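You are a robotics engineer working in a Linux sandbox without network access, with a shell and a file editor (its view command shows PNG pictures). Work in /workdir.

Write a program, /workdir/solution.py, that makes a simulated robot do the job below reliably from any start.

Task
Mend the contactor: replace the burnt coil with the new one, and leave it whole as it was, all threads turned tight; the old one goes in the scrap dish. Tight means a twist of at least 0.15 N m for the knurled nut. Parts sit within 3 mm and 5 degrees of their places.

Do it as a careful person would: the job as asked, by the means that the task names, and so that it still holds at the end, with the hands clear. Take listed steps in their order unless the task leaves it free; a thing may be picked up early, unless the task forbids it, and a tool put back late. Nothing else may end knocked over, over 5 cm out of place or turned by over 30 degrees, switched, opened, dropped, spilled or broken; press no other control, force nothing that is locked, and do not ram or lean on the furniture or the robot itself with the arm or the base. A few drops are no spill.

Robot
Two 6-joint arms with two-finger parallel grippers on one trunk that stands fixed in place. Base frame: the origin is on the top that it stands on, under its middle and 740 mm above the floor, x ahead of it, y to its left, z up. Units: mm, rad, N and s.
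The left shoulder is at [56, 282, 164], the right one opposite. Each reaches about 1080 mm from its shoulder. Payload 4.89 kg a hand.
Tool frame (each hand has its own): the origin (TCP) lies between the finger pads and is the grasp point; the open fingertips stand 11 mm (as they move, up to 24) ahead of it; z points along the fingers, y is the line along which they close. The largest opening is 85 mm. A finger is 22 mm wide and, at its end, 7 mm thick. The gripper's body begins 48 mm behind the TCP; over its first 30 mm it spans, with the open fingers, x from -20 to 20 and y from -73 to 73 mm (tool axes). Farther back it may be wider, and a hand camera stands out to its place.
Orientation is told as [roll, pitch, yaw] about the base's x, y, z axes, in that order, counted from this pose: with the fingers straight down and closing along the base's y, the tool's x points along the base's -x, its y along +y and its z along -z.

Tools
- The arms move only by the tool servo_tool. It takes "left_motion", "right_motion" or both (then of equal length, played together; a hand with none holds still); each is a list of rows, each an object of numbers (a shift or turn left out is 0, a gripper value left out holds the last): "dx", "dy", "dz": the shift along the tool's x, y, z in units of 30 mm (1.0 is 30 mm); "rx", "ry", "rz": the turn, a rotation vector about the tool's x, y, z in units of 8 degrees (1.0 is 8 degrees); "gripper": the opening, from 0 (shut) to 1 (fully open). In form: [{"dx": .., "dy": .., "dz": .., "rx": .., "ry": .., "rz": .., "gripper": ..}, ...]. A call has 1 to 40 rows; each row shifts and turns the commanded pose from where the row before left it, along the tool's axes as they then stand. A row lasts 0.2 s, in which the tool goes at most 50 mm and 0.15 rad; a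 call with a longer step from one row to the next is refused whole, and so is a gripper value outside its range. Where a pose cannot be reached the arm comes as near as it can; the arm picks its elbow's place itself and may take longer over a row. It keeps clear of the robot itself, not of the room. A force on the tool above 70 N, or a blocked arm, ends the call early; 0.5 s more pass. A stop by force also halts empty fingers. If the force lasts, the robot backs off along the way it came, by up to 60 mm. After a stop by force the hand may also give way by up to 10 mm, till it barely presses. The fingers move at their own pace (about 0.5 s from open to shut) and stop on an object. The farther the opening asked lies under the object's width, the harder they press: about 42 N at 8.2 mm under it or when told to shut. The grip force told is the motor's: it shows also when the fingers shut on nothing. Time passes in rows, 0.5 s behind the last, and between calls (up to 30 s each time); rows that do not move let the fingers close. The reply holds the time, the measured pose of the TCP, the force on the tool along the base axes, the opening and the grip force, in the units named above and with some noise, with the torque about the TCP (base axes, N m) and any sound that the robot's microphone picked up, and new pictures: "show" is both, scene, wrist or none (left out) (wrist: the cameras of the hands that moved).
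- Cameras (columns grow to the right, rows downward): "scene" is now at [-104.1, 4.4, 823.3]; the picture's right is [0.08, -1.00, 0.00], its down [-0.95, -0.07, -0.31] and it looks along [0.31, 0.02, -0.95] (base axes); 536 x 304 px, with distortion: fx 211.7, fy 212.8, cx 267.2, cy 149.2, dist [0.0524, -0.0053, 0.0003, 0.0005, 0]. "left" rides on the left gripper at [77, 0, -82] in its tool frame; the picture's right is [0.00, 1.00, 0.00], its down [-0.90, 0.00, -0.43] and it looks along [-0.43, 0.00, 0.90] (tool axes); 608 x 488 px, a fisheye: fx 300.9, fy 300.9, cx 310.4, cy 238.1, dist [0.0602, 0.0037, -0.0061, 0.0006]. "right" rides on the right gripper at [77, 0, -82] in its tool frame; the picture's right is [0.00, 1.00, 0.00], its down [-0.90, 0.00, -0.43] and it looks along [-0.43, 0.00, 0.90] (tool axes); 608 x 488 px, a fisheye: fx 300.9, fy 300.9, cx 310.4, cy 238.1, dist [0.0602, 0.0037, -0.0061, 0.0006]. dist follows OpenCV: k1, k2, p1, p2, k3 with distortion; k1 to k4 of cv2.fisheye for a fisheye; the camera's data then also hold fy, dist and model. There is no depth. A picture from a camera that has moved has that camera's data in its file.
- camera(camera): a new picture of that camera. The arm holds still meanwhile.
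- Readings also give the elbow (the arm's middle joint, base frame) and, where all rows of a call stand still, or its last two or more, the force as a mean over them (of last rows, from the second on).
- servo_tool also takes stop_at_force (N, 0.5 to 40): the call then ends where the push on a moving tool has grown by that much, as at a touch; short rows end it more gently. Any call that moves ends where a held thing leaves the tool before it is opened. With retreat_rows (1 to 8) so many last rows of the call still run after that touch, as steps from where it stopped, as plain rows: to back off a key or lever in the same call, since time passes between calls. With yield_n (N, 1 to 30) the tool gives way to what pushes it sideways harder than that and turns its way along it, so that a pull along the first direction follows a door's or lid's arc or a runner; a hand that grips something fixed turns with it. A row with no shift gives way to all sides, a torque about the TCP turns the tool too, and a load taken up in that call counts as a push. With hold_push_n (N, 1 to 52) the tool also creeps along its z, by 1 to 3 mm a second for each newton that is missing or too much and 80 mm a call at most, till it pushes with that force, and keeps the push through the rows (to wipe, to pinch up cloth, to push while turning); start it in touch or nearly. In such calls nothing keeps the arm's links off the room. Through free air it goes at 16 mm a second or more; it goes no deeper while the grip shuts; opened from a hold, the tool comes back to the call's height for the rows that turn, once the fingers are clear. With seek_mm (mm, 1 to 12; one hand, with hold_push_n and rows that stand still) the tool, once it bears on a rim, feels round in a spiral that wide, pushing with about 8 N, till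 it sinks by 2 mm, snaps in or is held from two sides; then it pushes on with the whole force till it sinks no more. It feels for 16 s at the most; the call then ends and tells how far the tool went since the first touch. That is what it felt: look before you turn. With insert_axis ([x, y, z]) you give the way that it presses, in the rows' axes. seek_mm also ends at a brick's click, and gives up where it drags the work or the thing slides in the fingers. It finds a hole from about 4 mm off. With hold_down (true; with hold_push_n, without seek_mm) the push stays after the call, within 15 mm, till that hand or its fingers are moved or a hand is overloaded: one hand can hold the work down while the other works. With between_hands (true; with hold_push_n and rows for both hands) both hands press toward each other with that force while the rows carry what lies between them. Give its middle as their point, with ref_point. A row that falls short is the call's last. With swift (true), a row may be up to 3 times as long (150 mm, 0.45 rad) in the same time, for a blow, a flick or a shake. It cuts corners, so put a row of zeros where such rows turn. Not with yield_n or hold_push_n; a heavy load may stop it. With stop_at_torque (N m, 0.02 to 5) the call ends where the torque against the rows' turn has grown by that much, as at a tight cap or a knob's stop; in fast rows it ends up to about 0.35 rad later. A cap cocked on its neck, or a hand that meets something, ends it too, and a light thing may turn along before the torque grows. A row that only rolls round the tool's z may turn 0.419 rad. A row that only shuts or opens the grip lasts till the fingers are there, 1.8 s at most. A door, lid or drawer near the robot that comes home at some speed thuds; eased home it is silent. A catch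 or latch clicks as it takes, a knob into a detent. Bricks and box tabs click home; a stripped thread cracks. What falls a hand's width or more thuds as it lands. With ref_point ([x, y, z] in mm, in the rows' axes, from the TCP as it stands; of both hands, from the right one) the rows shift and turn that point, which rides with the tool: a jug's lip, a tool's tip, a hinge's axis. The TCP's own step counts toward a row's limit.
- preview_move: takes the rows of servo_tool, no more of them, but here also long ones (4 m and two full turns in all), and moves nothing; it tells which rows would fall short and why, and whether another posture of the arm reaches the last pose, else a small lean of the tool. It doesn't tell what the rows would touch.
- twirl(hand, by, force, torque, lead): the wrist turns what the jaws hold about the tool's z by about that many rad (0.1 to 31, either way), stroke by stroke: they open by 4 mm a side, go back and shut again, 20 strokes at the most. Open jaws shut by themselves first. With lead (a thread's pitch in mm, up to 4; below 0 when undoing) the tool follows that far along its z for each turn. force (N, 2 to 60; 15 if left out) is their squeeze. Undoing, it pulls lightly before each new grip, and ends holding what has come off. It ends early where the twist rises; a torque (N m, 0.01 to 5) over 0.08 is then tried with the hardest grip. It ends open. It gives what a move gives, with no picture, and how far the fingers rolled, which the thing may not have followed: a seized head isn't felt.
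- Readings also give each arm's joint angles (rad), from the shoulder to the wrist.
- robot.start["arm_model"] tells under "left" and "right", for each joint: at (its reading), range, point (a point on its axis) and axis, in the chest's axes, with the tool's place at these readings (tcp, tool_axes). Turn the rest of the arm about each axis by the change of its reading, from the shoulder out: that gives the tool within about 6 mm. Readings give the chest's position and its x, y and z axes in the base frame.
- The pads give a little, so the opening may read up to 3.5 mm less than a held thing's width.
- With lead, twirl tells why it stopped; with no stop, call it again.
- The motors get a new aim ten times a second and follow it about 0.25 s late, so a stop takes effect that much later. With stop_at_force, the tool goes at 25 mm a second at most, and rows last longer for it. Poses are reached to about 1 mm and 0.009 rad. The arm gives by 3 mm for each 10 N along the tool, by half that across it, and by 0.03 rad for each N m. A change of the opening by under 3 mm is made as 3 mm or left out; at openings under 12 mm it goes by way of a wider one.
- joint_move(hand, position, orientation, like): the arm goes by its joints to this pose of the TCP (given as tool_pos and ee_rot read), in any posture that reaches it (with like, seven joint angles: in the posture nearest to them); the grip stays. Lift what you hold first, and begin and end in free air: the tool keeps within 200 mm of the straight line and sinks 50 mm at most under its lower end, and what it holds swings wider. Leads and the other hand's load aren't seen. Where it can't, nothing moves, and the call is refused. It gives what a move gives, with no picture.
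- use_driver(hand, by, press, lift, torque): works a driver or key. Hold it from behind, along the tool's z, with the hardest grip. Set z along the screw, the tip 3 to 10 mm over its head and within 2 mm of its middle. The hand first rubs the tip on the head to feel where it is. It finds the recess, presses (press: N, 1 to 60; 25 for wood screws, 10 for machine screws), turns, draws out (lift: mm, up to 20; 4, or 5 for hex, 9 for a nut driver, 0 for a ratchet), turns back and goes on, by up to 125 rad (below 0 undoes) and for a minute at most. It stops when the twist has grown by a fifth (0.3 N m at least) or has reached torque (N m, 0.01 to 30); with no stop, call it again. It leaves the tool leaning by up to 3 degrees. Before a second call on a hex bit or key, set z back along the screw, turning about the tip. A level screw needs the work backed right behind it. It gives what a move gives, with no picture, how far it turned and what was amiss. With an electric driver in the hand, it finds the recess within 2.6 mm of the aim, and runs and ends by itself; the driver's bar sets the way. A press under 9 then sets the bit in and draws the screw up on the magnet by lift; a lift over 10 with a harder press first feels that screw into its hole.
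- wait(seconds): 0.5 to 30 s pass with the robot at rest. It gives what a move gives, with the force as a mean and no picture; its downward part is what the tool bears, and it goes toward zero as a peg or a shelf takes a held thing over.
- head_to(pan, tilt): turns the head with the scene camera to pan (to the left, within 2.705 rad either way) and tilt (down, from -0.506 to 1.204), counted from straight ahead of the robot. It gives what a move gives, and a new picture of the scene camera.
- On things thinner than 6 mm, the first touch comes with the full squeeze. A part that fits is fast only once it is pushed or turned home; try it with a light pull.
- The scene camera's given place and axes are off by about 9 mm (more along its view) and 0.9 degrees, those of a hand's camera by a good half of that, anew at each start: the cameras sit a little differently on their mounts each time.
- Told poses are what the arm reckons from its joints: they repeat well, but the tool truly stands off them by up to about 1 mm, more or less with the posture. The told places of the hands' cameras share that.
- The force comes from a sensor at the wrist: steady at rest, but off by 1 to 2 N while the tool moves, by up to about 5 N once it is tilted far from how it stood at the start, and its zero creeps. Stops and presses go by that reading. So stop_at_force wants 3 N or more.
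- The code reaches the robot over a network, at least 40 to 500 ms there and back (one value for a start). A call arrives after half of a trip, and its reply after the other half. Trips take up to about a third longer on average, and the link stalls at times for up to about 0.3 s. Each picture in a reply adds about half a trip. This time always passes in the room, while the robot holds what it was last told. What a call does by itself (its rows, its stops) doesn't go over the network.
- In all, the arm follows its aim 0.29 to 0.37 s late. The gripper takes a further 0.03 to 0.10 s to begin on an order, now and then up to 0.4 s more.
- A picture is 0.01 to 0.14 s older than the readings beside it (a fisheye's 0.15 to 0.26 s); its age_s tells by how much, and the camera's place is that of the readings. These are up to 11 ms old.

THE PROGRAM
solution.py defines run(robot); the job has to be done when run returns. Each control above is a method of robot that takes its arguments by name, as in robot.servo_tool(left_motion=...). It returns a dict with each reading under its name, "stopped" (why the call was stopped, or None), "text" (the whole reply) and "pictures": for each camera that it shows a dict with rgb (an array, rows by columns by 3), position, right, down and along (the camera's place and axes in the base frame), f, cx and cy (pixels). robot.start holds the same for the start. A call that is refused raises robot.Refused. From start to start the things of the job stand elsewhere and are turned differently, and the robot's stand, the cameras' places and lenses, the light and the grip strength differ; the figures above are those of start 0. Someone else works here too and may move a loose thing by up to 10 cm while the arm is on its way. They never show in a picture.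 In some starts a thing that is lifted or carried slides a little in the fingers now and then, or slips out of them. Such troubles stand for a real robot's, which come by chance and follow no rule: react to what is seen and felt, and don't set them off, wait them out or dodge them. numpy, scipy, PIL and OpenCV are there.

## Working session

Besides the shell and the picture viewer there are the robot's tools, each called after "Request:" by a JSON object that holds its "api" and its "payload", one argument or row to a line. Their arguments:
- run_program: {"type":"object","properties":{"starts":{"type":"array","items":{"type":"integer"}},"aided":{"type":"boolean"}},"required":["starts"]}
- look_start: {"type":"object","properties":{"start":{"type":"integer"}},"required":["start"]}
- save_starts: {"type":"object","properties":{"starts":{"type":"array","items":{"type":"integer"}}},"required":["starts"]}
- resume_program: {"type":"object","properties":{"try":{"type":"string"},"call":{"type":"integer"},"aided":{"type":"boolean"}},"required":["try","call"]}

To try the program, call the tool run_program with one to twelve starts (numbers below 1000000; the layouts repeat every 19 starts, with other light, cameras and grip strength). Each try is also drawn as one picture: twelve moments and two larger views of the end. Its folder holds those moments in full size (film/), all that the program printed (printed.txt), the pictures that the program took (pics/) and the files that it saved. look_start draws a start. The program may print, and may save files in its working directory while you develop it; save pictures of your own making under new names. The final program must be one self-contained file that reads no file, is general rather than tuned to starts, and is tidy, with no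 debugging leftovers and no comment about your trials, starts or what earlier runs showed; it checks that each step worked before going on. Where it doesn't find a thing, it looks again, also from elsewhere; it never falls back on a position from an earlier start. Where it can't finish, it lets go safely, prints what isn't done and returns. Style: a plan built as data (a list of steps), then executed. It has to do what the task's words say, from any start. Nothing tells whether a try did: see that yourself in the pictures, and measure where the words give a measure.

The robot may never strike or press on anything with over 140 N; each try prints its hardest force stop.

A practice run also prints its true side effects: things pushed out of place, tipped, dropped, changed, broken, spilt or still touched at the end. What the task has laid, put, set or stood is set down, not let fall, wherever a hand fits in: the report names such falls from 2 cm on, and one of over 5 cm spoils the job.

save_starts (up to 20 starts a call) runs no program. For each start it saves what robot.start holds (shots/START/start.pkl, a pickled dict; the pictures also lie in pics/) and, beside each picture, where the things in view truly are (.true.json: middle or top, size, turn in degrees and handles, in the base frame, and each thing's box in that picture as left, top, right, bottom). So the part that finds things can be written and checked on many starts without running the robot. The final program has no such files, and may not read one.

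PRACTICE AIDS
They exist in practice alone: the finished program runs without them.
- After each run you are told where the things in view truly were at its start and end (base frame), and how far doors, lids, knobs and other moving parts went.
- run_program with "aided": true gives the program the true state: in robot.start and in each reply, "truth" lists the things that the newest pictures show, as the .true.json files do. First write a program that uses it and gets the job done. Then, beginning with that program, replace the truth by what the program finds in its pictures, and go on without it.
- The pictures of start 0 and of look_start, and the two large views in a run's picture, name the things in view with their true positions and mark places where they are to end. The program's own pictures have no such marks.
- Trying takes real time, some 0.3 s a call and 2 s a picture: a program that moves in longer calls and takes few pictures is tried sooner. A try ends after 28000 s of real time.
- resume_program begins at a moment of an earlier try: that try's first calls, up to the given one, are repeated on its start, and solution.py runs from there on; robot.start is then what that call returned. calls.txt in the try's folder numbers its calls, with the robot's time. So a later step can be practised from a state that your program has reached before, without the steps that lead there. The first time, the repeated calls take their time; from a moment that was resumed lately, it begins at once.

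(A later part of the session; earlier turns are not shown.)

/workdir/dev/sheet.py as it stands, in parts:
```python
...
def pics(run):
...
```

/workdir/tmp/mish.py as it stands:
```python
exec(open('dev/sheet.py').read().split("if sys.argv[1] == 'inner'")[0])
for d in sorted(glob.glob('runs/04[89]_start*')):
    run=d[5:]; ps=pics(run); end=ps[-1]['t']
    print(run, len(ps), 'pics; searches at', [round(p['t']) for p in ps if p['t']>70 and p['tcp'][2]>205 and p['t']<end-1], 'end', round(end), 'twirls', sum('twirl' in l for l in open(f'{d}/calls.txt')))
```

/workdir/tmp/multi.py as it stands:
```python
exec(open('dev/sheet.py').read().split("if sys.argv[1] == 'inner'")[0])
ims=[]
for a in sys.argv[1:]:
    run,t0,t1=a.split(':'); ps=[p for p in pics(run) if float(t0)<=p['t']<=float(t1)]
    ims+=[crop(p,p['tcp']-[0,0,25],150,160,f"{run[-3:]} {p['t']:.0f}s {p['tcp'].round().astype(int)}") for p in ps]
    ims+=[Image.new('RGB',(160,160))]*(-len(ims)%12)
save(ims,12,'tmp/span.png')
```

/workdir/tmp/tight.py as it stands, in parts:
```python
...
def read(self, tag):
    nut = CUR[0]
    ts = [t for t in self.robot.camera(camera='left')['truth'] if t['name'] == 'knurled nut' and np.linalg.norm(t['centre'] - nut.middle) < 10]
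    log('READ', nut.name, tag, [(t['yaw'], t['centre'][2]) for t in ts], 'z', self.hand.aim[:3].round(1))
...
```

View /workdir/tmp/span.png

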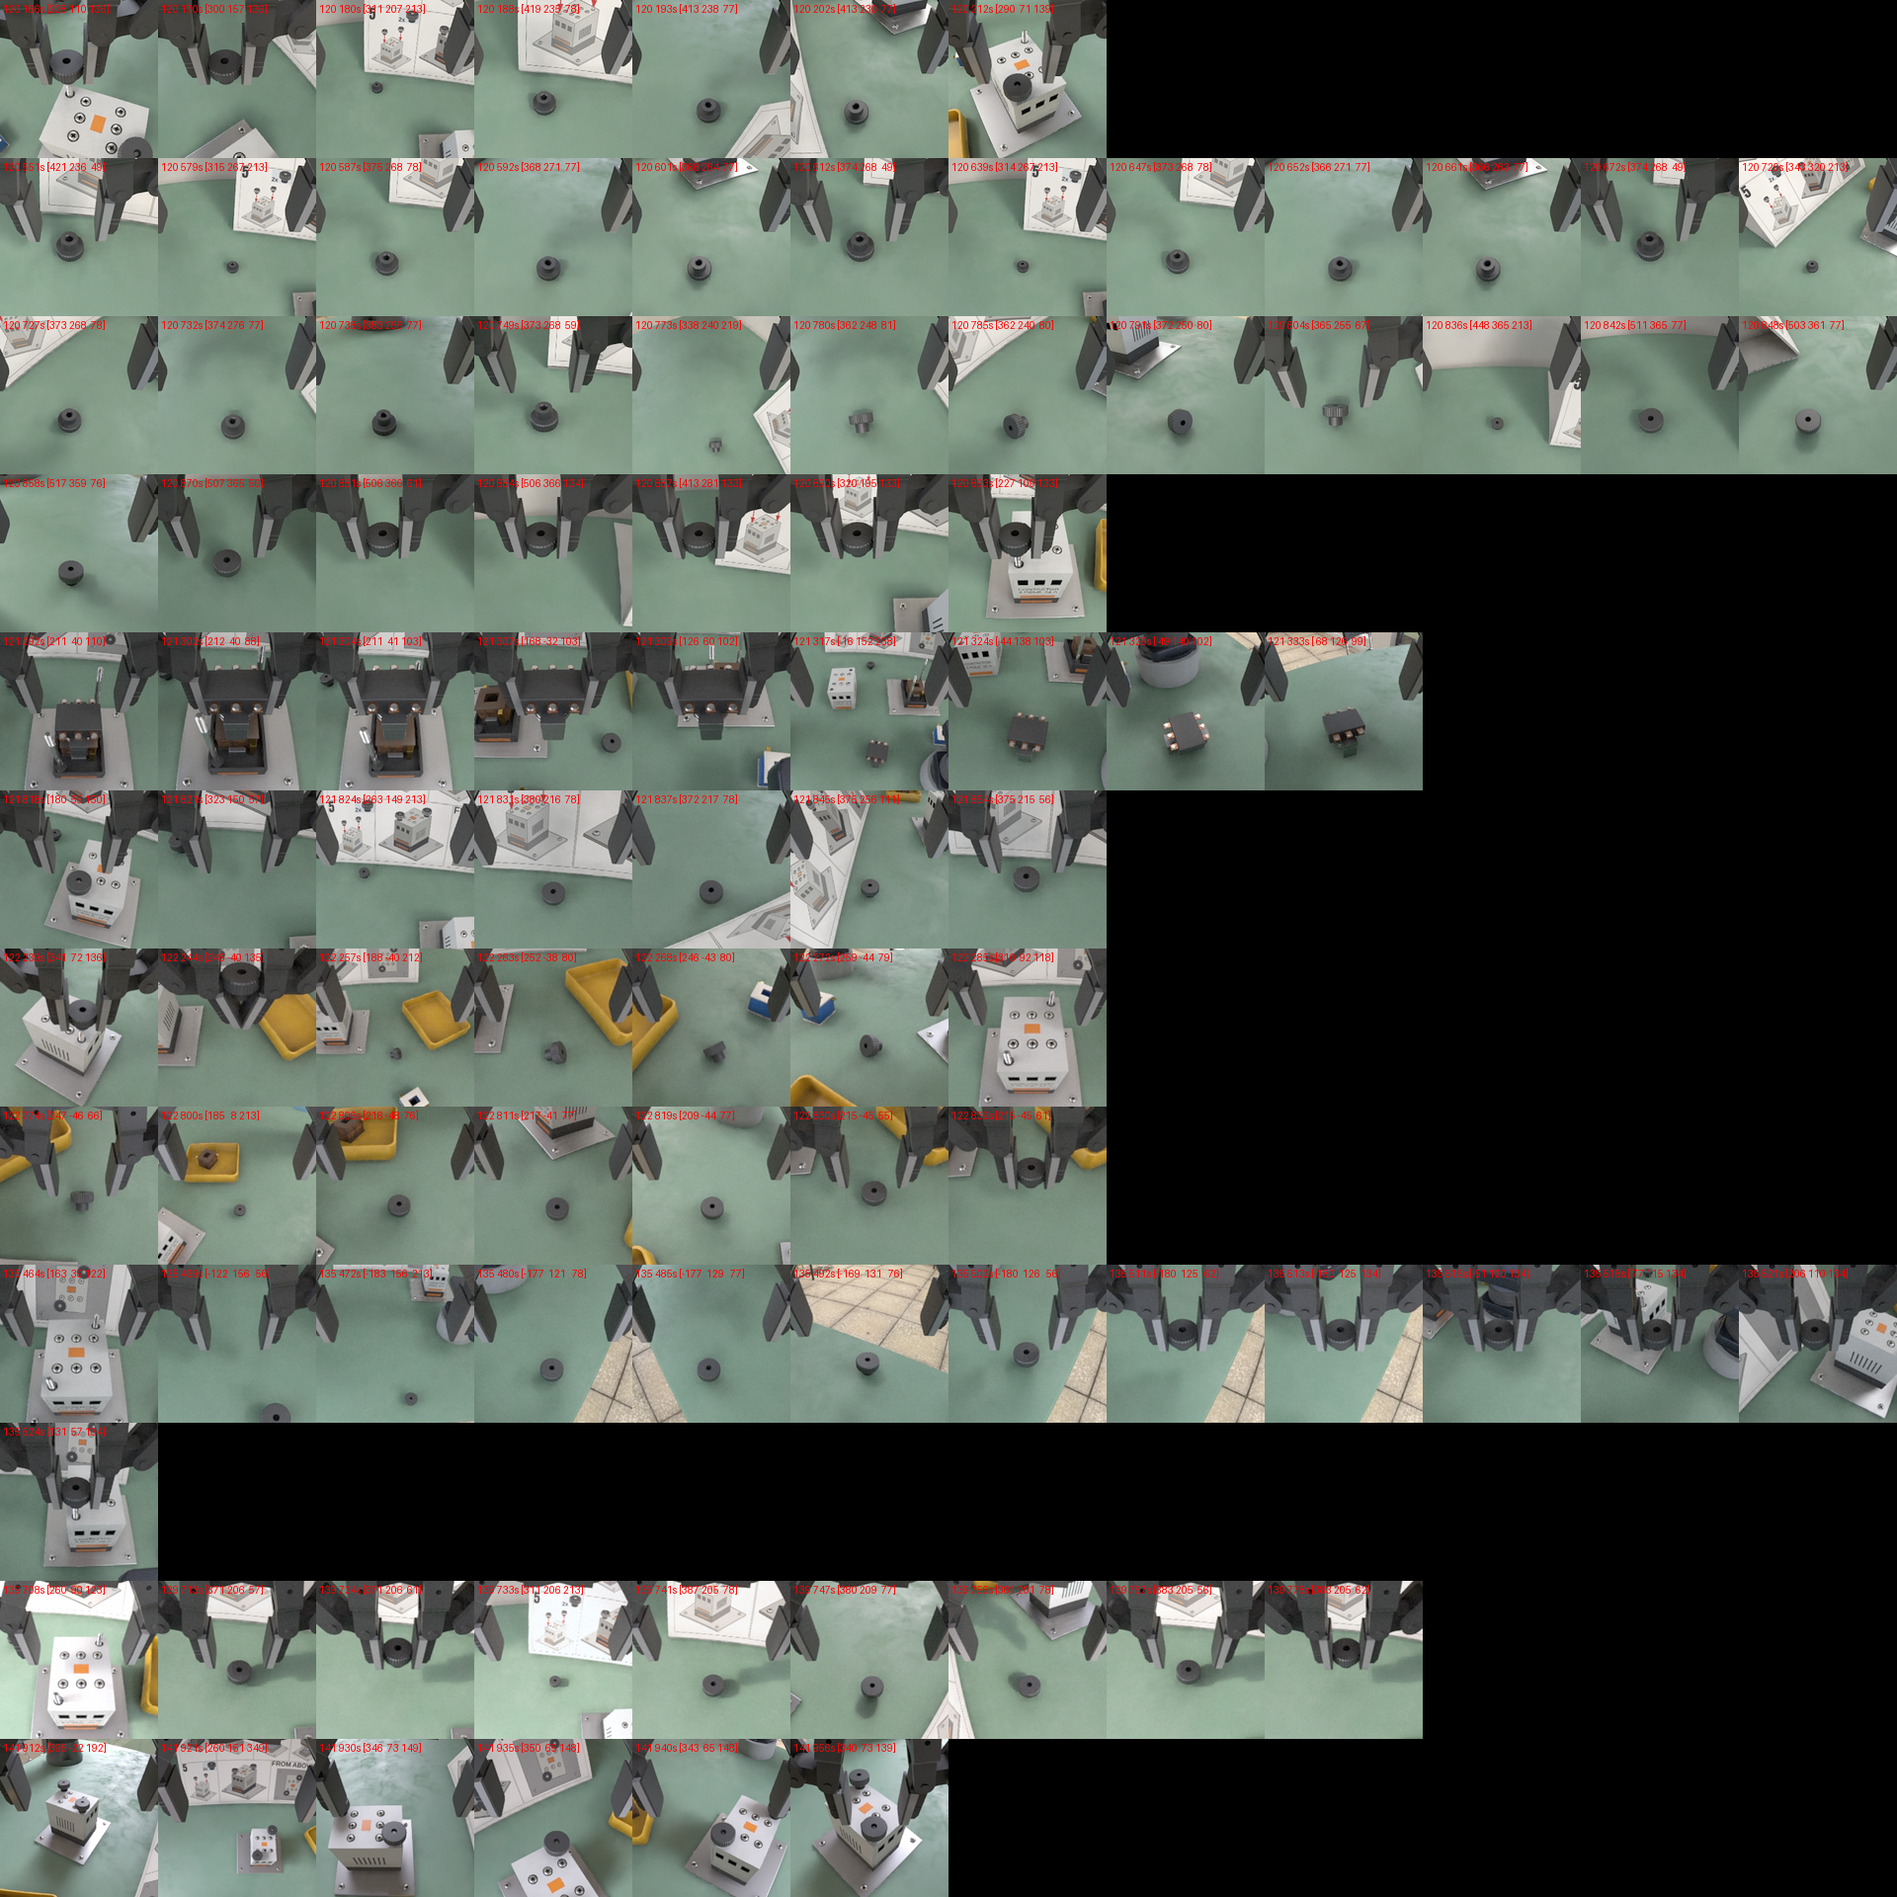

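```bash
cd /workdir && python3 tmp/multi.py 049_start141:775:915 && grep -n "" runs/049_start141/calls.txt | awk '$2>800 && $2<915' | awk '{printf "%s %s %s | ", $1,$2,$4}'; python3 - <<'E'
import sys; sys.argv=['','x']
exec(open('/workdir/dev/sheet.py').read().split("if sys.argv[1] == 'inner'")[0])
import os; os.chdir('/workdir')
print()
for run in ('049_start132','049_start133','049_start136','048_start127','048_start128','049_start130'):
    print(run,' '.join(f"{p['t']:.0f}:{p['tcp'][0]:.0f},{p['tcp'][1]:.0f},{p['tcp'][2]:.0f}" for p in pics(run) if p['t']>60)[:1500] if run[-3:] in ('132','133') else '')
E
```

```text
390:390 800.6 servo_tool | 391:391 802.0 servo_tool | 392:392 804.0 servo_tool | 393:393 805.2 servo_tool | 394:394 806.8 servo_tool | 395:395 806.8 camera | 396:396 807.2 preview_move | 397:397 807.3 preview_move | 398:398 812.3 servo_tool | 399:399 812.5 camera | 400:400 814.2 servo_tool | 401:401 815.6 servo_tool | 402:402 817.0 servo_tool | 403:403 818.4 servo_tool | 404:404 824.0 servo_tool | 405:405 832.2 servo_tool | 406:406 840.4 servo_tool | 407:407 848.2 servo_tool | 408:408 856.4 servo_tool | 409:409 864.6 servo_tool | 410:410 866.2 servo_tool | 411:411 869.6 servo_tool | 412:412 898.9 twirl | 413:413 899.9 joint_move | 414:414 900.9 joint_move | 415:415 902.9 servo_tool | 416:416 903.1 preview_move | 417:417 903.2 preview_move | 418:418 912.0 servo_tool | 419:419 912.1 camera | 
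049_start132 85:179,159,140 149:180,159,135 152:75,168,135 155:-29,176,135 158:-28,176,61 164:-28,176,59 172:241,122,139 242:241,122,136 245:281,-6,135 248:321,-134,135 250:321,-134,62 257:322,-134,59 261:210,140,119 274:210,141,157 277:242,220,156 280:274,300,156 282:274,300,83 289:274,301,98 294:211,141,111 304:210,140,88 306:209,140,103 309:166,69,102 312:306,-3,102 314:306,-3,67 321:306,-4,75 326:210,141,81 337:209,141,85 340:196,38,84 342:182,-66,85 344:182,-66,69 345:182,-66,69 348:182,-66,69 349:183,-65,70 356:183,-65,72 361:65,158,65 368:66,158,65 379:66,159,69 381:66,158,84 384:-40,132,84 386:87,91,84 389:214,50,84 392:210,140,84 403:210,140,84 407:307,-3,73 418:307,-3,68 420:307,-3,102 424:166,69,102 426:210,140,102 428:211,140,87 438:210,140,115 442:273,301,95 453:273,301,82 456:273,301,155 458:242,220,155 461:210,140,154 475:210,140,122 479:-28,176,57 489:-28,176,62 492:-29,176,135 494:75,168,135 497:179,160,135 506:179,160,150 512:179,160,144 668:179,160,150 673:321,-134,56 683:321,-134,62 685:321,-134,135 688:281,-7,135 690:241,121,135 698:241,121,125 699:241,121,135 701:241,121,135 703:241,121,134 713:241,121,150 719:240,122,144 884:241,121,149 889:179,160,139 980:179,160,145 984:241,122,139 1072:241,122,145 1076:182,-65,100
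049_start133 83:130,59,139 157:130,59,135 159:205,112,136 162:72,126,136 165:-62,139,135 167:-62,139,62 173:-62,138,61 181:192,21,140 249:192,21,136 252:233,-67,136 255:273,-155,136 257:273,-155,61 264:273,-155,60 268:161,39,119 281:161,40,156 284:177,127,156 286:193,215,156 289:194,216,82 296:193,215,98 299:161,39,111 309:160,39,87 312:161,40,103 314:205,112,103 317:120,132,103 319:33,152,103 321:34,152,68 328:33,152,75 333:162,40,82 343:162,39,84 346:147,-56,84 349:133,-151,84 351:133,-151,84 353:133,-151,68 354:133,-151,68 356:133,-151,68 358:132,-150,69 365:132,-150,72 369:281,-18,66 375:281,-18,65 385:280,-18,68 388:280,-18,98 390:199,-26,98 393:118,-32,98 399:162,39,98 401:162,39,83 412:160,39,84 417:35,152,73 428:34,152,68 430:34,151,103 432:120,132,103 435:205,112,103 438:161,40,103 440:162,39,88 449:161,40,113 453:194,216,95 464:193,216,82 466:193,216,155 469:177,127,155 471:160,39,155 485:160,39,122 491:-61,139,57 500:-60,139,61 502:-60,139,134 505:36,99,134 507:131,59,134 517:131,58,150 522:131,58,144 681:131,59,150 685:274,-156,57 694:274,-156,62 697:273,-155,134 699:233,-67,134 702:193,21,134 711:192,21,150 716:192,21,143 889:192,21,149 894:130,59,140 983:130,59,145 988:193,22,139 1069:193,22,145 1072:130,-151,100
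049_start136 
048_start127 
048_start128 
049_start130 
```

View /workdir/tmp/span.png

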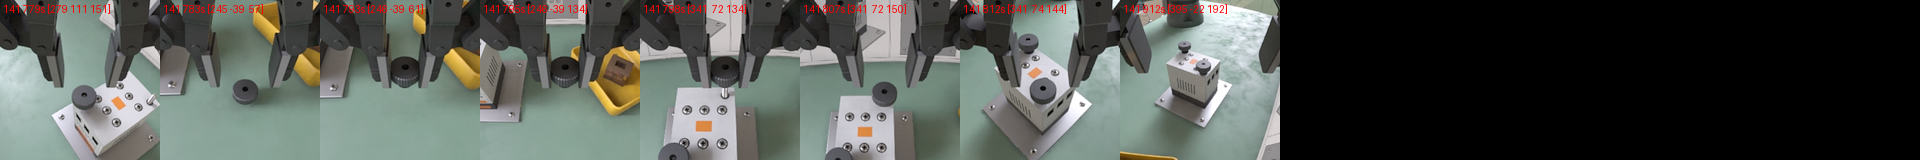

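Request:
{"api": "run_program", "payload": {
  "starts": [142,143,144,145,146,147,148,149,150,151,152,153]
}}

```text
start 142: the program ran to its end; ended at 1139 s after 463 calls; force stops 0; side effects: none; picture: runs/050_start142/film.png
truly, at the start (base frame, mm): new coil middle [83.0, 65.0, 14.0], turned -10.0 degrees; contactor cover middle [210.0, 40.0, 55.0], turned -90.0 degrees; knurled nut middle [179.0, 59.0, 95.0], turned -90.0 degrees; knurled nut middle [241.0, 21.0, 95.0], turned -90.0 degrees; con scrap top [243.0, -193.0, 4.0], turned -76.0 degrees; contactor leaflet middle [480.0, 33.0, 133.0], turned -92.0 degrees; scrap dish middle [243.0, -193.0, 14.0], turned -76.0 degrees
truly, at the end (base frame, mm): contactor cover middle [210.0, 40.0, 55.0], turned -90.0 degrees; knurled nut middle [179.0, 59.0, 95.0], turned -136.0 degrees; knurled nut middle [241.0, 21.0, 95.0], turned -34.0 degrees; burnt coil middle [242.0, -194.0, 18.0], turned -60.0 degrees; con scrap top [243.0, -193.0, 4.0], turned -76.0 degrees; scrap dish middle [243.0, -193.0, 14.0], turned -76.0 degrees; contactor leaflet middle [480.0, 33.0, 133.0], turned -92.0 degrees
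The contactor is mended.

start 143: the program ran to its end; ended at 1066 s after 446 calls; force stops 0; side effects: none; picture: runs/050_start143/film.png
truly, at the start (base frame, mm): new coil middle [176.0, 99.0, 14.0], turned 176.0 degrees; contactor cover middle [260.0, 40.0, 55.0], turned -90.0 degrees; knurled nut middle [229.0, 59.0, 95.0], turned -90.0 degrees; knurled nut middle [291.0, 21.0, 95.0], turned -90.0 degrees; con scrap top [307.0, -140.0, 4.0], turned -94.0 degrees; contactor leaflet middle [535.0, 35.0, 133.0], turned -94.0 degrees; scrap dish middle [307.0, -140.0, 14.0], turned -94.0 degrees
truly, at the end (base frame, mm): contactor cover middle [260.0, 40.0, 55.0], turned -90.0 degrees; knurled nut middle [229.0, 59.0, 95.0], turned 162.0 degrees; knurled nut middle [291.0, 21.0, 95.0], turned -111.0 degrees; burnt coil middle [307.0, -140.0, 18.0], turned -90.0 degrees; con scrap top [307.0, -140.0, 4.0], turned -94.0 degrees; scrap dish middle [307.0, -140.0, 14.0], turned -94.0 degrees; contactor leaflet middle [535.0, 35.0, 133.0], turned -94.0 degrees
The contactor is mended.

start 144: the program ran to its end; ended at 1068 s after 462 calls; force stops 0; side effects: none; picture: runs/050_start144/film.png
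truly, at the start (base frame, mm): new coil middle [102.0, -66.0, 14.0], turned 42.0 degrees; contactor cover middle [260.0, 90.0, 55.0], turned -90.0 degrees; knurled nut middle [229.0, 109.0, 95.0], turned -90.0 degrees; knurled nut middle [291.0, 71.0, 95.0], turned -90.0 degrees; con scrap top [332.0, -58.0, 4.0], turned -77.0 degrees; contactor leaflet middle [537.0, 16.0, 133.0], turned -91.0 degrees; scrap dish middle [332.0, -58.0, 14.0], turned -77.0 degrees
truly, at the end (base frame, mm): contactor cover middle [260.0, 90.0, 55.0], turned -91.0 degrees; knurled nut middle [229.0, 109.0, 95.0], turned -157.0 degrees; knurled nut middle [291.0, 71.0, 95.0], turned 154.0 degrees; burnt coil middle [330.0, -59.0, 18.0], turned -91.0 degrees; con scrap top [332.0, -58.0, 4.0], turned -77.0 degrees; scrap dish middle [332.0, -58.0, 14.0], turned -77.0 degrees; contactor leaflet middle [537.0, 16.0, 133.0], turned -91.0 degrees
The contactor is mended.

start 145: the program ran to its end; ended at 1144 s after 464 calls; force stops 0; side effects: none; picture: runs/050_start145/film.png
truly, at the start (base frame, mm): new coil middle [296.0, 229.0, 14.0], turned -154.0 degrees; contactor cover middle [310.0, 90.0, 55.0], turned -90.0 degrees; knurled nut middle [279.0, 109.0, 95.0], turned -90.0 degrees; knurled nut middle [341.0, 71.0, 95.0], turned -90.0 degrees; con scrap top [311.0, -116.0, 4.0], turned -111.0 degrees; contactor leaflet middle [573.0, 148.0, 133.0], turned -88.0 degrees; scrap dish middle [311.0, -116.0, 14.0], turned -111.0 degrees
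truly, at the end (base frame, mm): contactor cover middle [310.0, 90.0, 55.0], turned -90.0 degrees; knurled nut middle [279.0, 109.0, 95.0], turned 77.0 degrees; knurled nut middle [341.0, 71.0, 95.0], turned 35.0 degrees; burnt coil middle [310.0, -116.0, 18.0], turned -91.0 degrees; con scrap top [311.0, -116.0, 4.0], turned -111.0 degrees; scrap dish middle [311.0, -116.0, 14.0], turned -111.0 degrees; contactor leaflet middle [573.0, 148.0, 133.0], turned -88.0 degrees
The contactor is mended.

start 146: the program ran to its end; ended at 1079 s after 450 calls; force stops 0; side effects: none; picture: runs/050_start146/film.png
truly, at the start (base frame, mm): new coil middle [165.0, -71.0, 14.0], turned -59.0 degrees; contactor cover middle [260.0, 90.0, 55.0], turned -90.0 degrees; knurled nut middle [229.0, 109.0, 95.0], turned -90.0 degrees; knurled nut middle [291.0, 71.0, 95.0], turned -90.0 degrees; con scrap top [304.0, -123.0, 4.0], turned 15.0 degrees; contactor leaflet middle [547.0, 142.0, 133.0], turned -88.0 degrees; scrap dish middle [304.0, -123.0, 14.0], turned 15.0 degrees
truly, at the end (base frame, mm): contactor cover middle [260.0, 89.0, 55.0], turned -90.0 degrees; knurled nut middle [229.0, 109.0, 95.0], turned 108.0 degrees; knurled nut middle [291.0, 71.0, 95.0], turned 109.0 degrees; burnt coil middle [304.0, -123.0, 18.0], turned -120.0 degrees; con scrap top [304.0, -123.0, 4.0], turned 15.0 degrees; scrap dish middle [304.0, -123.0, 14.0], turned 15.0 degrees; contactor leaflet middle [547.0, 142.0, 133.0], turned -88.0 degrees
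The contactor is mended.

start 147: the program ran to its end; ended at 1411 s after 687 calls; force stops 0; side effects: none; picture: runs/050_start147/film.png
truly, at the start (base frame, mm): new coil middle [130.0, 24.0, 14.0], turned 46.0 degrees; contactor cover middle [310.0, 140.0, 55.0], turned -90.0 degrees; knurled nut middle [279.0, 159.0, 95.0], turned -90.0 degrees; knurled nut middle [341.0, 121.0, 95.0], turned -90.0 degrees; con scrap top [371.0, -70.0, 4.0], turned -135.0 degrees; contactor leaflet middle [593.0, 164.0, 133.0], turned -86.0 degrees; scrap dish middle [371.0, -70.0, 14.0], turned -135.0 degrees
truly, at the end (base frame, mm): contactor cover middle [310.0, 140.0, 55.0], turned -90.0 degrees; knurled nut middle [279.0, 159.0, 95.0], turned -14.0 degrees; knurled nut middle [341.0, 121.0, 95.0], turned 91.0 degrees; burnt coil middle [372.0, -70.0, 18.0], turned -89.0 degrees; con scrap top [371.0, -70.0, 4.0], turned -135.0 degrees; scrap dish middle [371.0, -70.0, 14.0], turned -135.0 degrees; contactor leaflet middle [593.0, 164.0, 133.0], turned -86.0 degrees
The contactor is mended.

start 148: the program ran to its end; ended at 1132 s after 503 calls; force stops 0; side effects: none; picture: runs/050_start148/film.png
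truly, at the start (base frame, mm): new coil middle [4.0, 91.0, 14.0], turned 45.0 degrees; contactor cover middle [160.0, 90.0, 55.0], turned -90.0 degrees; knurled nut middle [129.0, 109.0, 95.0], turned -90.0 degrees; knurled nut middle [191.0, 71.0, 95.0], turned -90.0 degrees; con scrap top [169.0, -136.0, 4.0], turned 6.0 degrees; contactor leaflet middle [418.0, 76.0, 133.0], turned -90.0 degrees
truly, at the end (base frame, mm): contactor cover middle [160.0, 89.0, 55.0], turned -90.0 degrees; knurled nut middle [129.0, 109.0, 95.0], turned -84.0 degrees; knurled nut middle [191.0, 71.0, 95.0], turned -136.0 degrees; burnt coil middle [167.0, -135.0, 18.0], turned -120.0 degrees; con scrap top [169.0, -136.0, 4.0], turned 6.0 degrees; scrap dish middle [169.0, -136.0, 14.0], turned 6.0 degrees; contactor leaflet middle [418.0, 76.0, 133.0], turned -90.0 degrees
The contactor is mended.

start 149: the program ran to its end; ended at 1204 s after 454 calls; force stops 0; side effects: none; picture: runs/050_start149/film.png
truly, at the start (base frame, mm): new coil middle [197.0, 1.0, 14.0], turned 24.0 degrees; contactor cover middle [310.0, 140.0, 55.0], turned -90.0 degrees; knurled nut middle [279.0, 159.0, 95.0], turned -90.0 degrees; knurled nut middle [341.0, 121.0, 95.0], turned -90.0 degrees; con scrap top [326.0, -127.0, 4.0], turned 111.0 degrees; contactor leaflet middle [547.0, 208.0, 133.0], turned -93.0 degrees; scrap dish middle [326.0, -127.0, 14.0], turned 111.0 degrees
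truly, at the end (base frame, mm): contactor cover middle [310.0, 140.0, 55.0], turned -90.0 degrees; knurled nut middle [279.0, 159.0, 95.0], turned 69.0 degrees; knurled nut middle [341.0, 121.0, 95.0], turned 104.0 degrees; burnt coil middle [325.0, -127.0, 18.0], turned -90.0 degrees; con scrap top [326.0, -127.0, 4.0], turned 111.0 degrees; scrap dish middle [326.0, -127.0, 14.0], turned 111.0 degrees; contactor leaflet middle [547.0, 208.0, 133.0], turned -93.0 degrees
The contactor is mended.

start 150: the program ran to its end; ended at 1165 s after 460 calls; force stops 0; side effects: none; picture: runs/050_start150/film.png
truly, at the start (base frame, mm): new coil middle [165.0, 180.0, 14.0], turned 38.0 degrees; contactor cover middle [260.0, 90.0, 55.0], turned -90.0 degrees; knurled nut middle [229.0, 109.0, 95.0], turned -90.0 degrees; knurled nut middle [291.0, 71.0, 95.0], turned -90.0 degrees; con scrap top [176.0, -125.0, 4.0], turned 176.0 degrees; contactor leaflet middle [490.0, 0.0, 133.0], turned -95.0 degrees
truly, at the end (base frame, mm): contactor cover middle [260.0, 89.0, 55.0], turned -90.0 degrees; knurled nut middle [229.0, 109.0, 95.0], turned 23.0 degrees; knurled nut middle [291.0, 71.0, 95.0], turned -21.0 degrees; burnt coil middle [173.0, -127.0, 18.0], turned -60.0 degrees; con scrap top [176.0, -125.0, 4.0], turned 176.0 degrees; scrap dish middle [176.0, -125.0, 14.0], turned 176.0 degrees; contactor leaflet middle [490.0, 0.0, 133.0], turned -95.0 degrees
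The contactor is mended.

start 151: the program ran to its end; ended at 1155 s after 475 calls; force stops 0; side effects: none; picture: runs/050_start151/film.png
truly, at the start (base frame, mm): new coil middle [66.0, 158.0, 14.0], turned -40.0 degrees; contactor cover middle [210.0, 140.0, 55.0], turned -90.0 degrees; knurled nut middle [179.0, 159.0, 95.0], turned -90.0 degrees; knurled nut middle [241.0, 121.0, 95.0], turned -90.0 degrees; con scrap top [184.0, -65.0, 4.0], turned -64.0 degrees; contactor leaflet middle [497.0, 101.0, 133.0], turned -87.0 degrees; scrap dish middle [184.0, -65.0, 14.0], turned -64.0 degrees
truly, at the end (base frame, mm): contactor cover middle [210.0, 139.0, 55.0], turned -90.0 degrees; knurled nut middle [179.0, 159.0, 95.0], turned -8.0 degrees; knurled nut middle [241.0, 121.0, 95.0], turned 20.0 degrees; burnt coil middle [185.0, -66.0, 18.0], turned -90.0 degrees; con scrap top [184.0, -65.0, 4.0], turned -64.0 degrees; scrap dish middle [184.0, -65.0, 14.0], turned -64.0 degrees; contactor leaflet middle [497.0, 101.0, 133.0], turned -87.0 degrees
The contactor is mended.

start 152: the program ran to its end; ended at 1057 s after 459 calls; force stops 0; side effects: none; picture: runs/050_start152/film.png
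truly, at the start (base frame, mm): new coil middle [278.0, -18.0, 14.0], turned 99.0 degrees; contactor cover middle [160.0, 40.0, 55.0], turned -90.0 degrees; knurled nut middle [129.0, 59.0, 95.0], turned -90.0 degrees; knurled nut middle [191.0, 21.0, 95.0], turned -90.0 degrees; con scrap top [130.0, -149.0, 4.0], turned 156.0 degrees; contactor leaflet middle [434.0, 31.0, 133.0], turned -85.0 degrees
truly, at the end (base frame, mm): contactor cover middle [161.0, 40.0, 55.0], turned -90.0 degrees; knurled nut middle [129.0, 59.0, 95.0], turned 174.0 degrees; knurled nut middle [191.0, 21.0, 95.0], turned 25.0 degrees; burnt coil middle [130.0, -150.0, 18.0], turned -60.0 degrees; con scrap top [130.0, -149.0, 4.0], turned 156.0 degrees; scrap dish middle [130.0, -149.0, 14.0], turned 156.0 degrees; contactor leaflet middle [434.0, 31.0, 133.0], turned -85.0 degrees
The contactor is mended.

start 153: the program ran to its end; ended at 993 s after 453 calls; force stops 0; side effects: none; picture: runs/050_start153/film.png
truly, at the start (base frame, mm): new coil middle [104.0, 15.0, 14.0], turned 96.0 degrees; contactor cover middle [260.0, -10.0, 55.0], turned -90.0 degrees; knurled nut middle [229.0, 9.0, 95.0], turned -90.0 degrees; knurled nut middle [291.0, -29.0, 95.0], turned -90.0 degrees; con scrap top [265.0, -249.0, 4.0], turned 116.0 degrees; contactor leaflet middle [498.0, -3.0, 133.0], turned -81.0 degrees; scrap dish middle [265.0, -249.0, 14.0], turned 116.0 degrees
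truly, at the end (base frame, mm): contactor cover middle [260.0, -10.0, 55.0], turned -90.0 degrees; knurled nut middle [229.0, 9.0, 95.0], turned 54.0 degrees; knurled nut middle [291.0, -29.0, 95.0], turned -165.0 degrees; burnt coil middle [265.0, -249.0, 18.0], turned 119.0 degrees; con scrap top [265.0, -249.0, 4.0], turned 116.0 degrees; scrap dish middle [265.0, -249.0, 14.0], turned 116.0 degrees; contactor leaflet middle [498.0, -3.0, 133.0], turned -81.0 degrees
The contactor is mended.
```

```bash
cd /workdir && python3 dev/sheet.py inner 050 142:210:40 143:260:40 144:260:90 145:310:90 146:260:90 147:310:140 148:160:90 149:310:140 150:260:90 151:210:140 152:160:40 153:260:-10 && sed -i "s/runs\/04\[89\]_start/runs\/050_start/" tmp/mish.py && python3 tmp/mish.py x
```

```text
142 [(30, 134), (46, 129), (285, 155), (319, 102), (354, 99), (464, 84), (507, 114), (547, 122)]
143 [(27, 134), (40, 129), (277, 156), (306, 103), (336, 100), (392, 85), (424, 113), (459, 122)]
144 [(28, 134), (41, 129), (304, 156), (333, 103), (363, 99), (423, 84), (455, 113), (489, 122)]
145 [(31, 134), (46, 129), (293, 155), (327, 104), (359, 85), (420, 84), (501, 114), (540, 122)]
146 [(29, 134), (44, 129), (283, 157), (315, 102), (345, 85), (413, 84), (448, 113), (486, 122)]
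147 [(32, 188), (290, 156), (318, 103), (345, 83), (470, 84), (501, 113), (535, 122)]
148 [(30, 134), (44, 128), (273, 157), (305, 102), (334, 84), (468, 84), (502, 114), (540, 122)]
149 [(308, 156), (342, 87), (382, 99), (453, 83), (490, 113), (532, 121)]
150 [(308, 157), (345, 103), (378, 85), (463, 84), (503, 113), (544, 122)]
151 [(31, 132), (47, 127), (293, 155), (327, 101), (360, 83), (429, 82), (511, 111), (550, 120)]
152 [(42, 129), (273, 156), (304, 103), (334, 85), (398, 84), (435, 114), (471, 122)]
153 [(26, 133), (39, 129), (260, 157), (289, 103), (317, 84), (375, 84), (405, 113), (441, 122)]
050_start142 88 pics; searches at [390] end 1136 twirls 20
050_start143 83 pics; searches at [] end 1063 twirls 21
050_start144 85 pics; searches at [264] end 1065 twirls 21
050_start145 88 pics; searches at [430] end 1140 twirls 20
050_start146 85 pics; searches at [] end 1075 twirls 20
050_start147 115 pics; searches at [164, 398, 581, 624, 673, 727, 775] end 1408 twirls 21
050_start148 85 pics; searches at [405] end 1129 twirls 20
050_start149 85 pics; searches at [] end 1200 twirls 20
050_start150 88 pics; searches at [] end 1161 twirls 20
050_start151 92 pics; searches at [437] end 1152 twirls 20
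050_start152 89 pics; searches at [] end 1054 twirls 21
050_start153 85 pics; searches at [] end 990 twirls 20
```

View /workdir/tmp/inner.png

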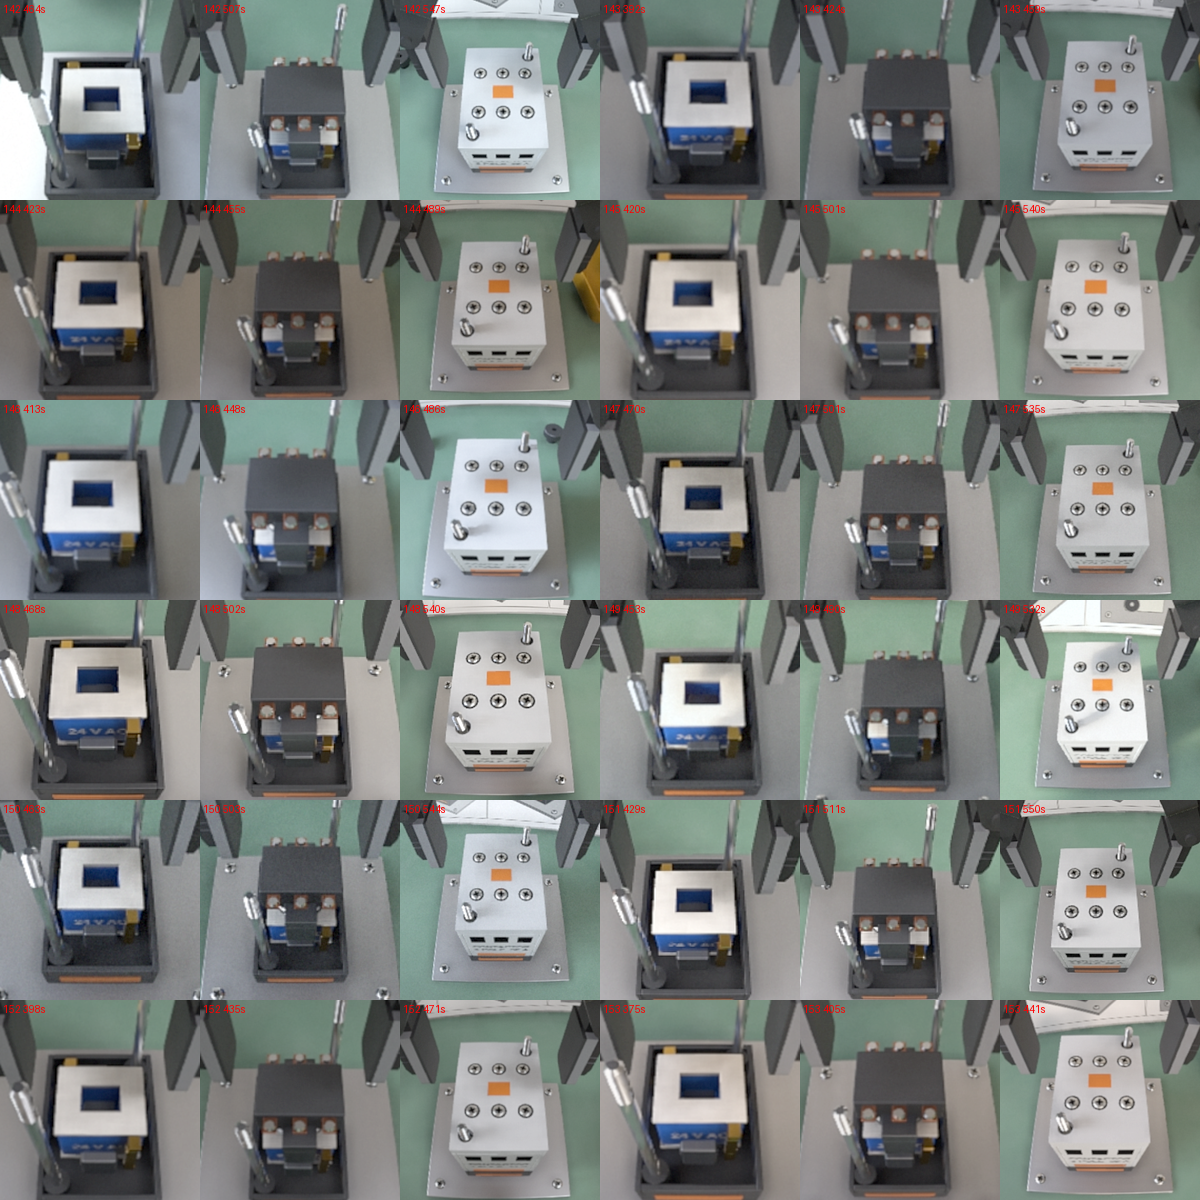

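```bash
cd /workdir && python3 tmp/multi.py 050_start142:372:425 050_start144:235:300 050_start145:418:480 050_start147:140:195 050_start147:365:425 050_start147:533:800 050_start148:355:425 050_start151:427:490
```

```text
(no output)
```

View /workdir/tmp/span.png

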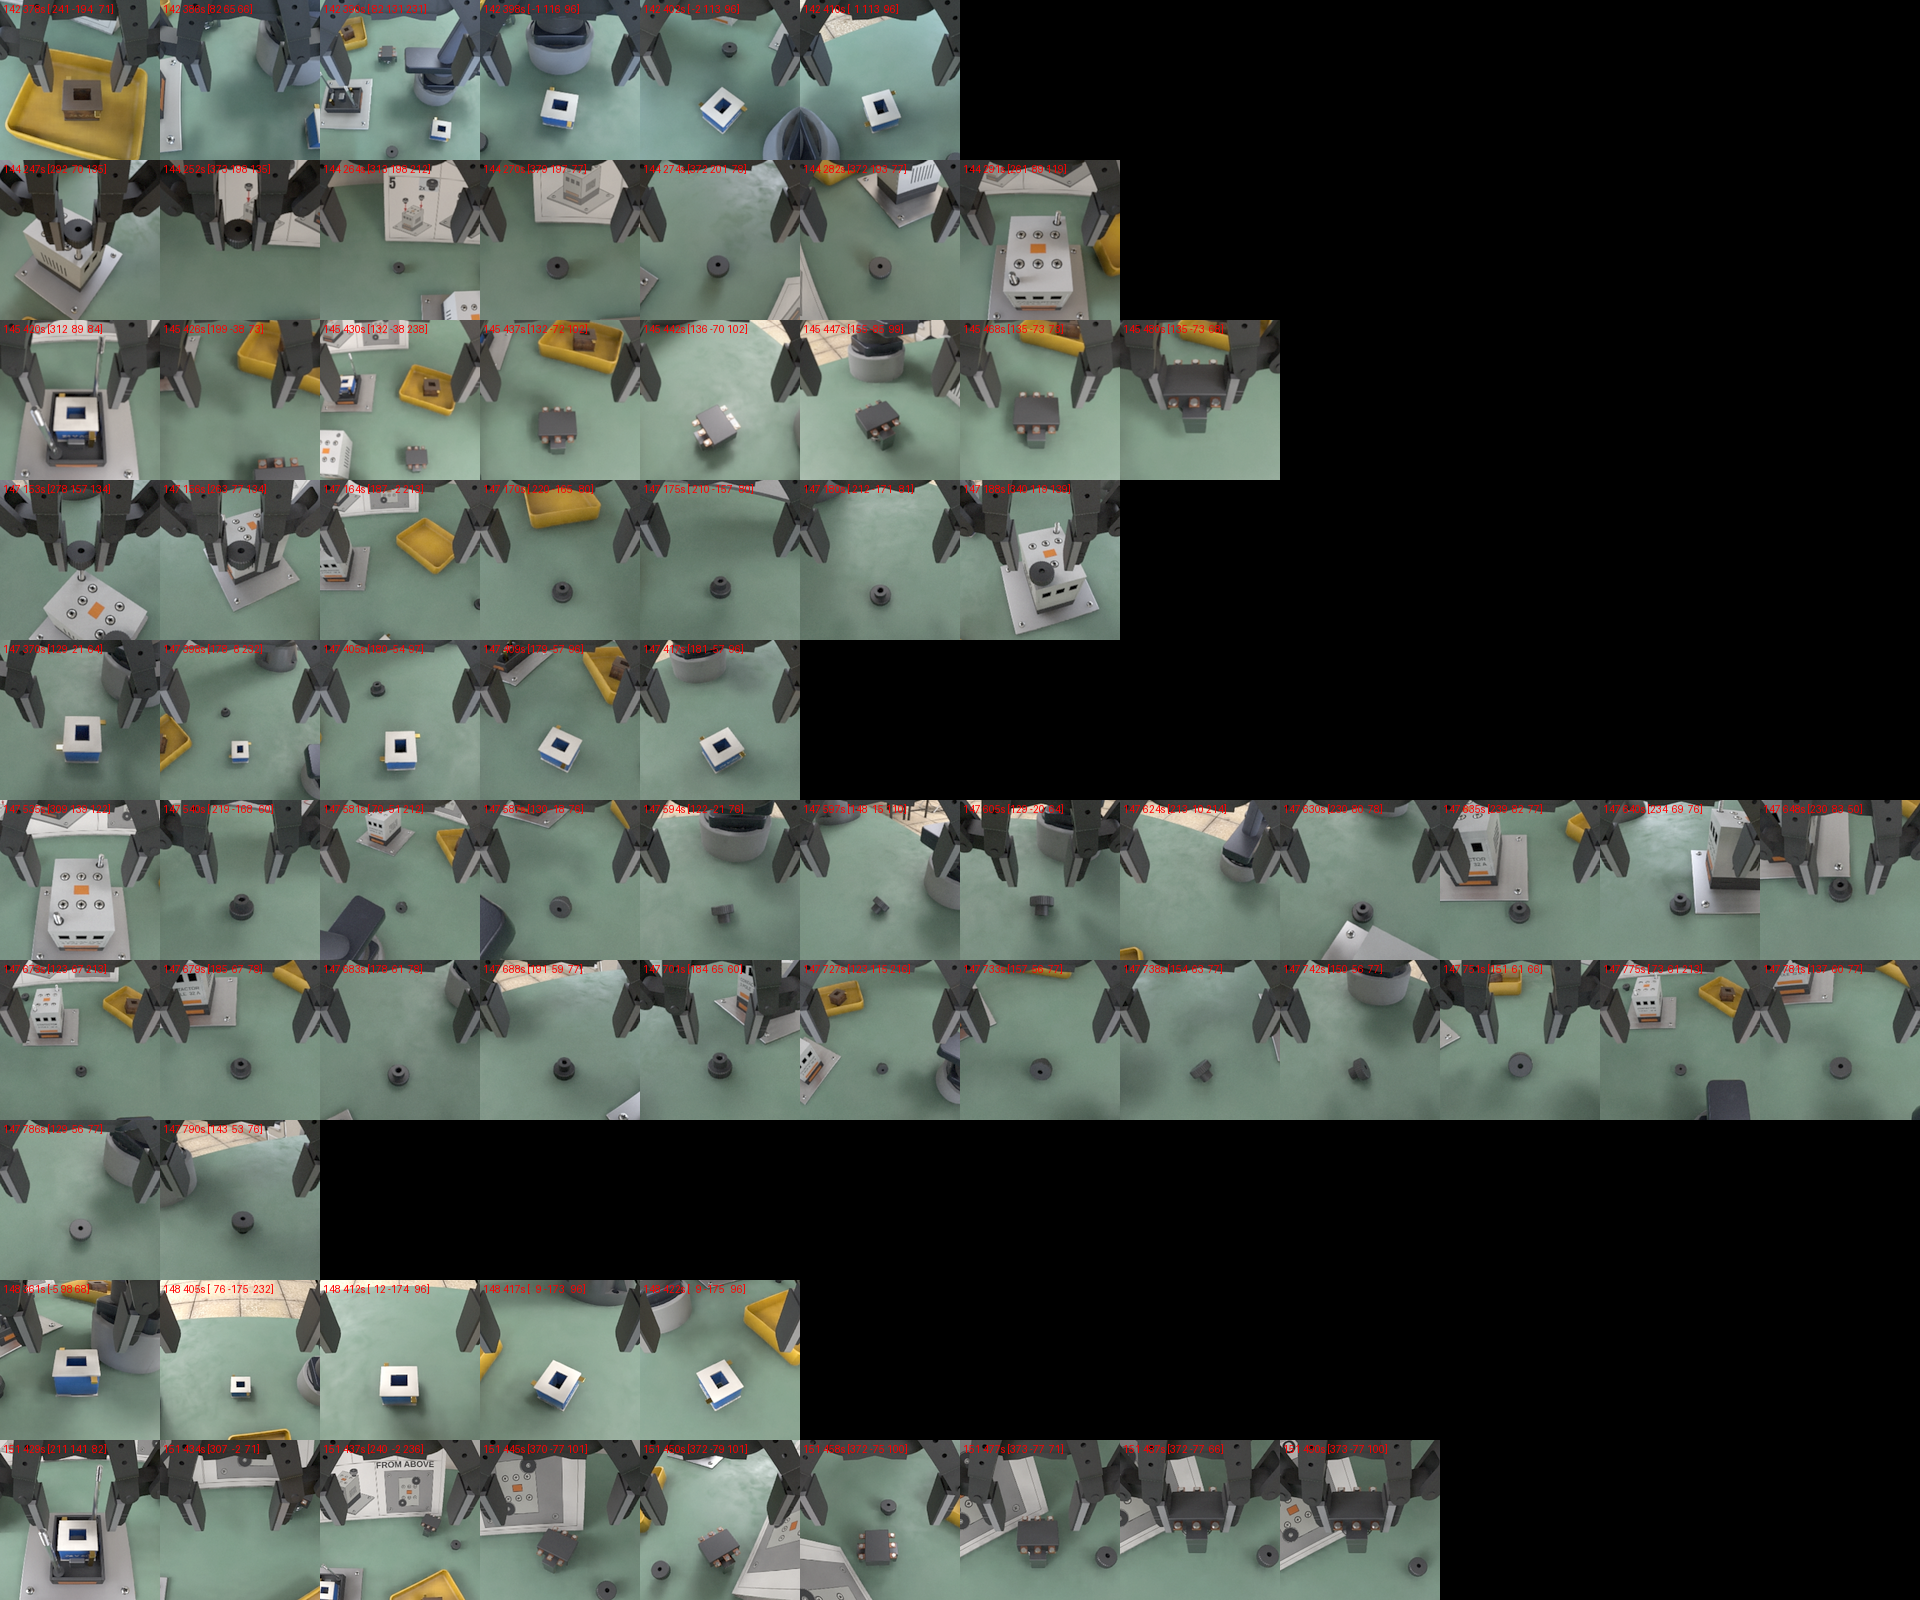

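```bash
cd /workdir && for r in 048_start120 049_start141 050_start153; do cmp solution.py runs/$r/solution.py && echo "same as $r"; done; wc -l solution.py; grep -n "^import\|^from" solution.py; grep -n "open(\|pickle\|truth\|sleep\|print(\|TODO\|debug" solution.py; awk 'length>120' solution.py | wc -l; grep -n "#" solution.py | cut -c1-130
```

```text
same as 048_start120
same as 049_start141
same as 050_start153
2011 solution.py
6:import re
7:from bisect import insort
8:from dataclasses import dataclass, replace
9:from functools import cache, cached_property
10:from itertools import chain, islice, pairwise, product
12:import cv2
13:import numpy as np
14:from scipy import ndimage
15:from scipy.spatial import ConvexHull
16:from scipy.spatial.transform import Rotation
2008:            print(f'Stopped: {trouble}. Not done: {"; ".join(left.words for left in PLAN[number:])}.')
2011:    print('The contactor is mended.')
0
32:# ---------------------------------------------------------------- geometry
89:# Each material's colours as (share, redness, blueness, brightness, and the spreads of these three).
110:# ---------------------------------------------------------------- models of the things
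426:# ---------------------------------------------------------------- seeing
761:# ---------------------------------------------------------------- the arm
939:# ---------------------------------------------------------------- what is known of the bench
946:    crisp: float                # the share of its edges that a good picture shows at the least
965:    seat: tuple                 # its place in the contactor
966:    entry: float                # the height of its foot where it begins to engage
967:    grip: float                 # the height of the TCP above its foot in the straight grip
968:    pinch: float                # the height of the middle of the faces that the pads press on
969:    face: float                 # how far those faces reach round their middle
970:    slides: tuple               # how far it may slide up and down in the fingers and still be fitted
971:    covers: str = None          # the loose part that it hides once it is fitted
972:    mishap: bool = False        # whether something went wrong when it was last held
973:    touch: float = 0.0          # how much too early it met something when it was last lowered
974:    spot: np.ndarray = None     # the pose of the tool at the place that is kept free for it
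1172:# ---------------------------------------------------------------- planning
1197:    swing: float = 0.0          # the change of pitch that stands the part up, or brings it nearer to that
1198:    straight: bool = False      # whether the part can go into its seat in this grip
1463:# ---------------------------------------------------------------- the job
1485:    # ---- moving and looking
1554:    # ---- handling
1809:    # ---- the steps
1946:    # ---- running the plan
```

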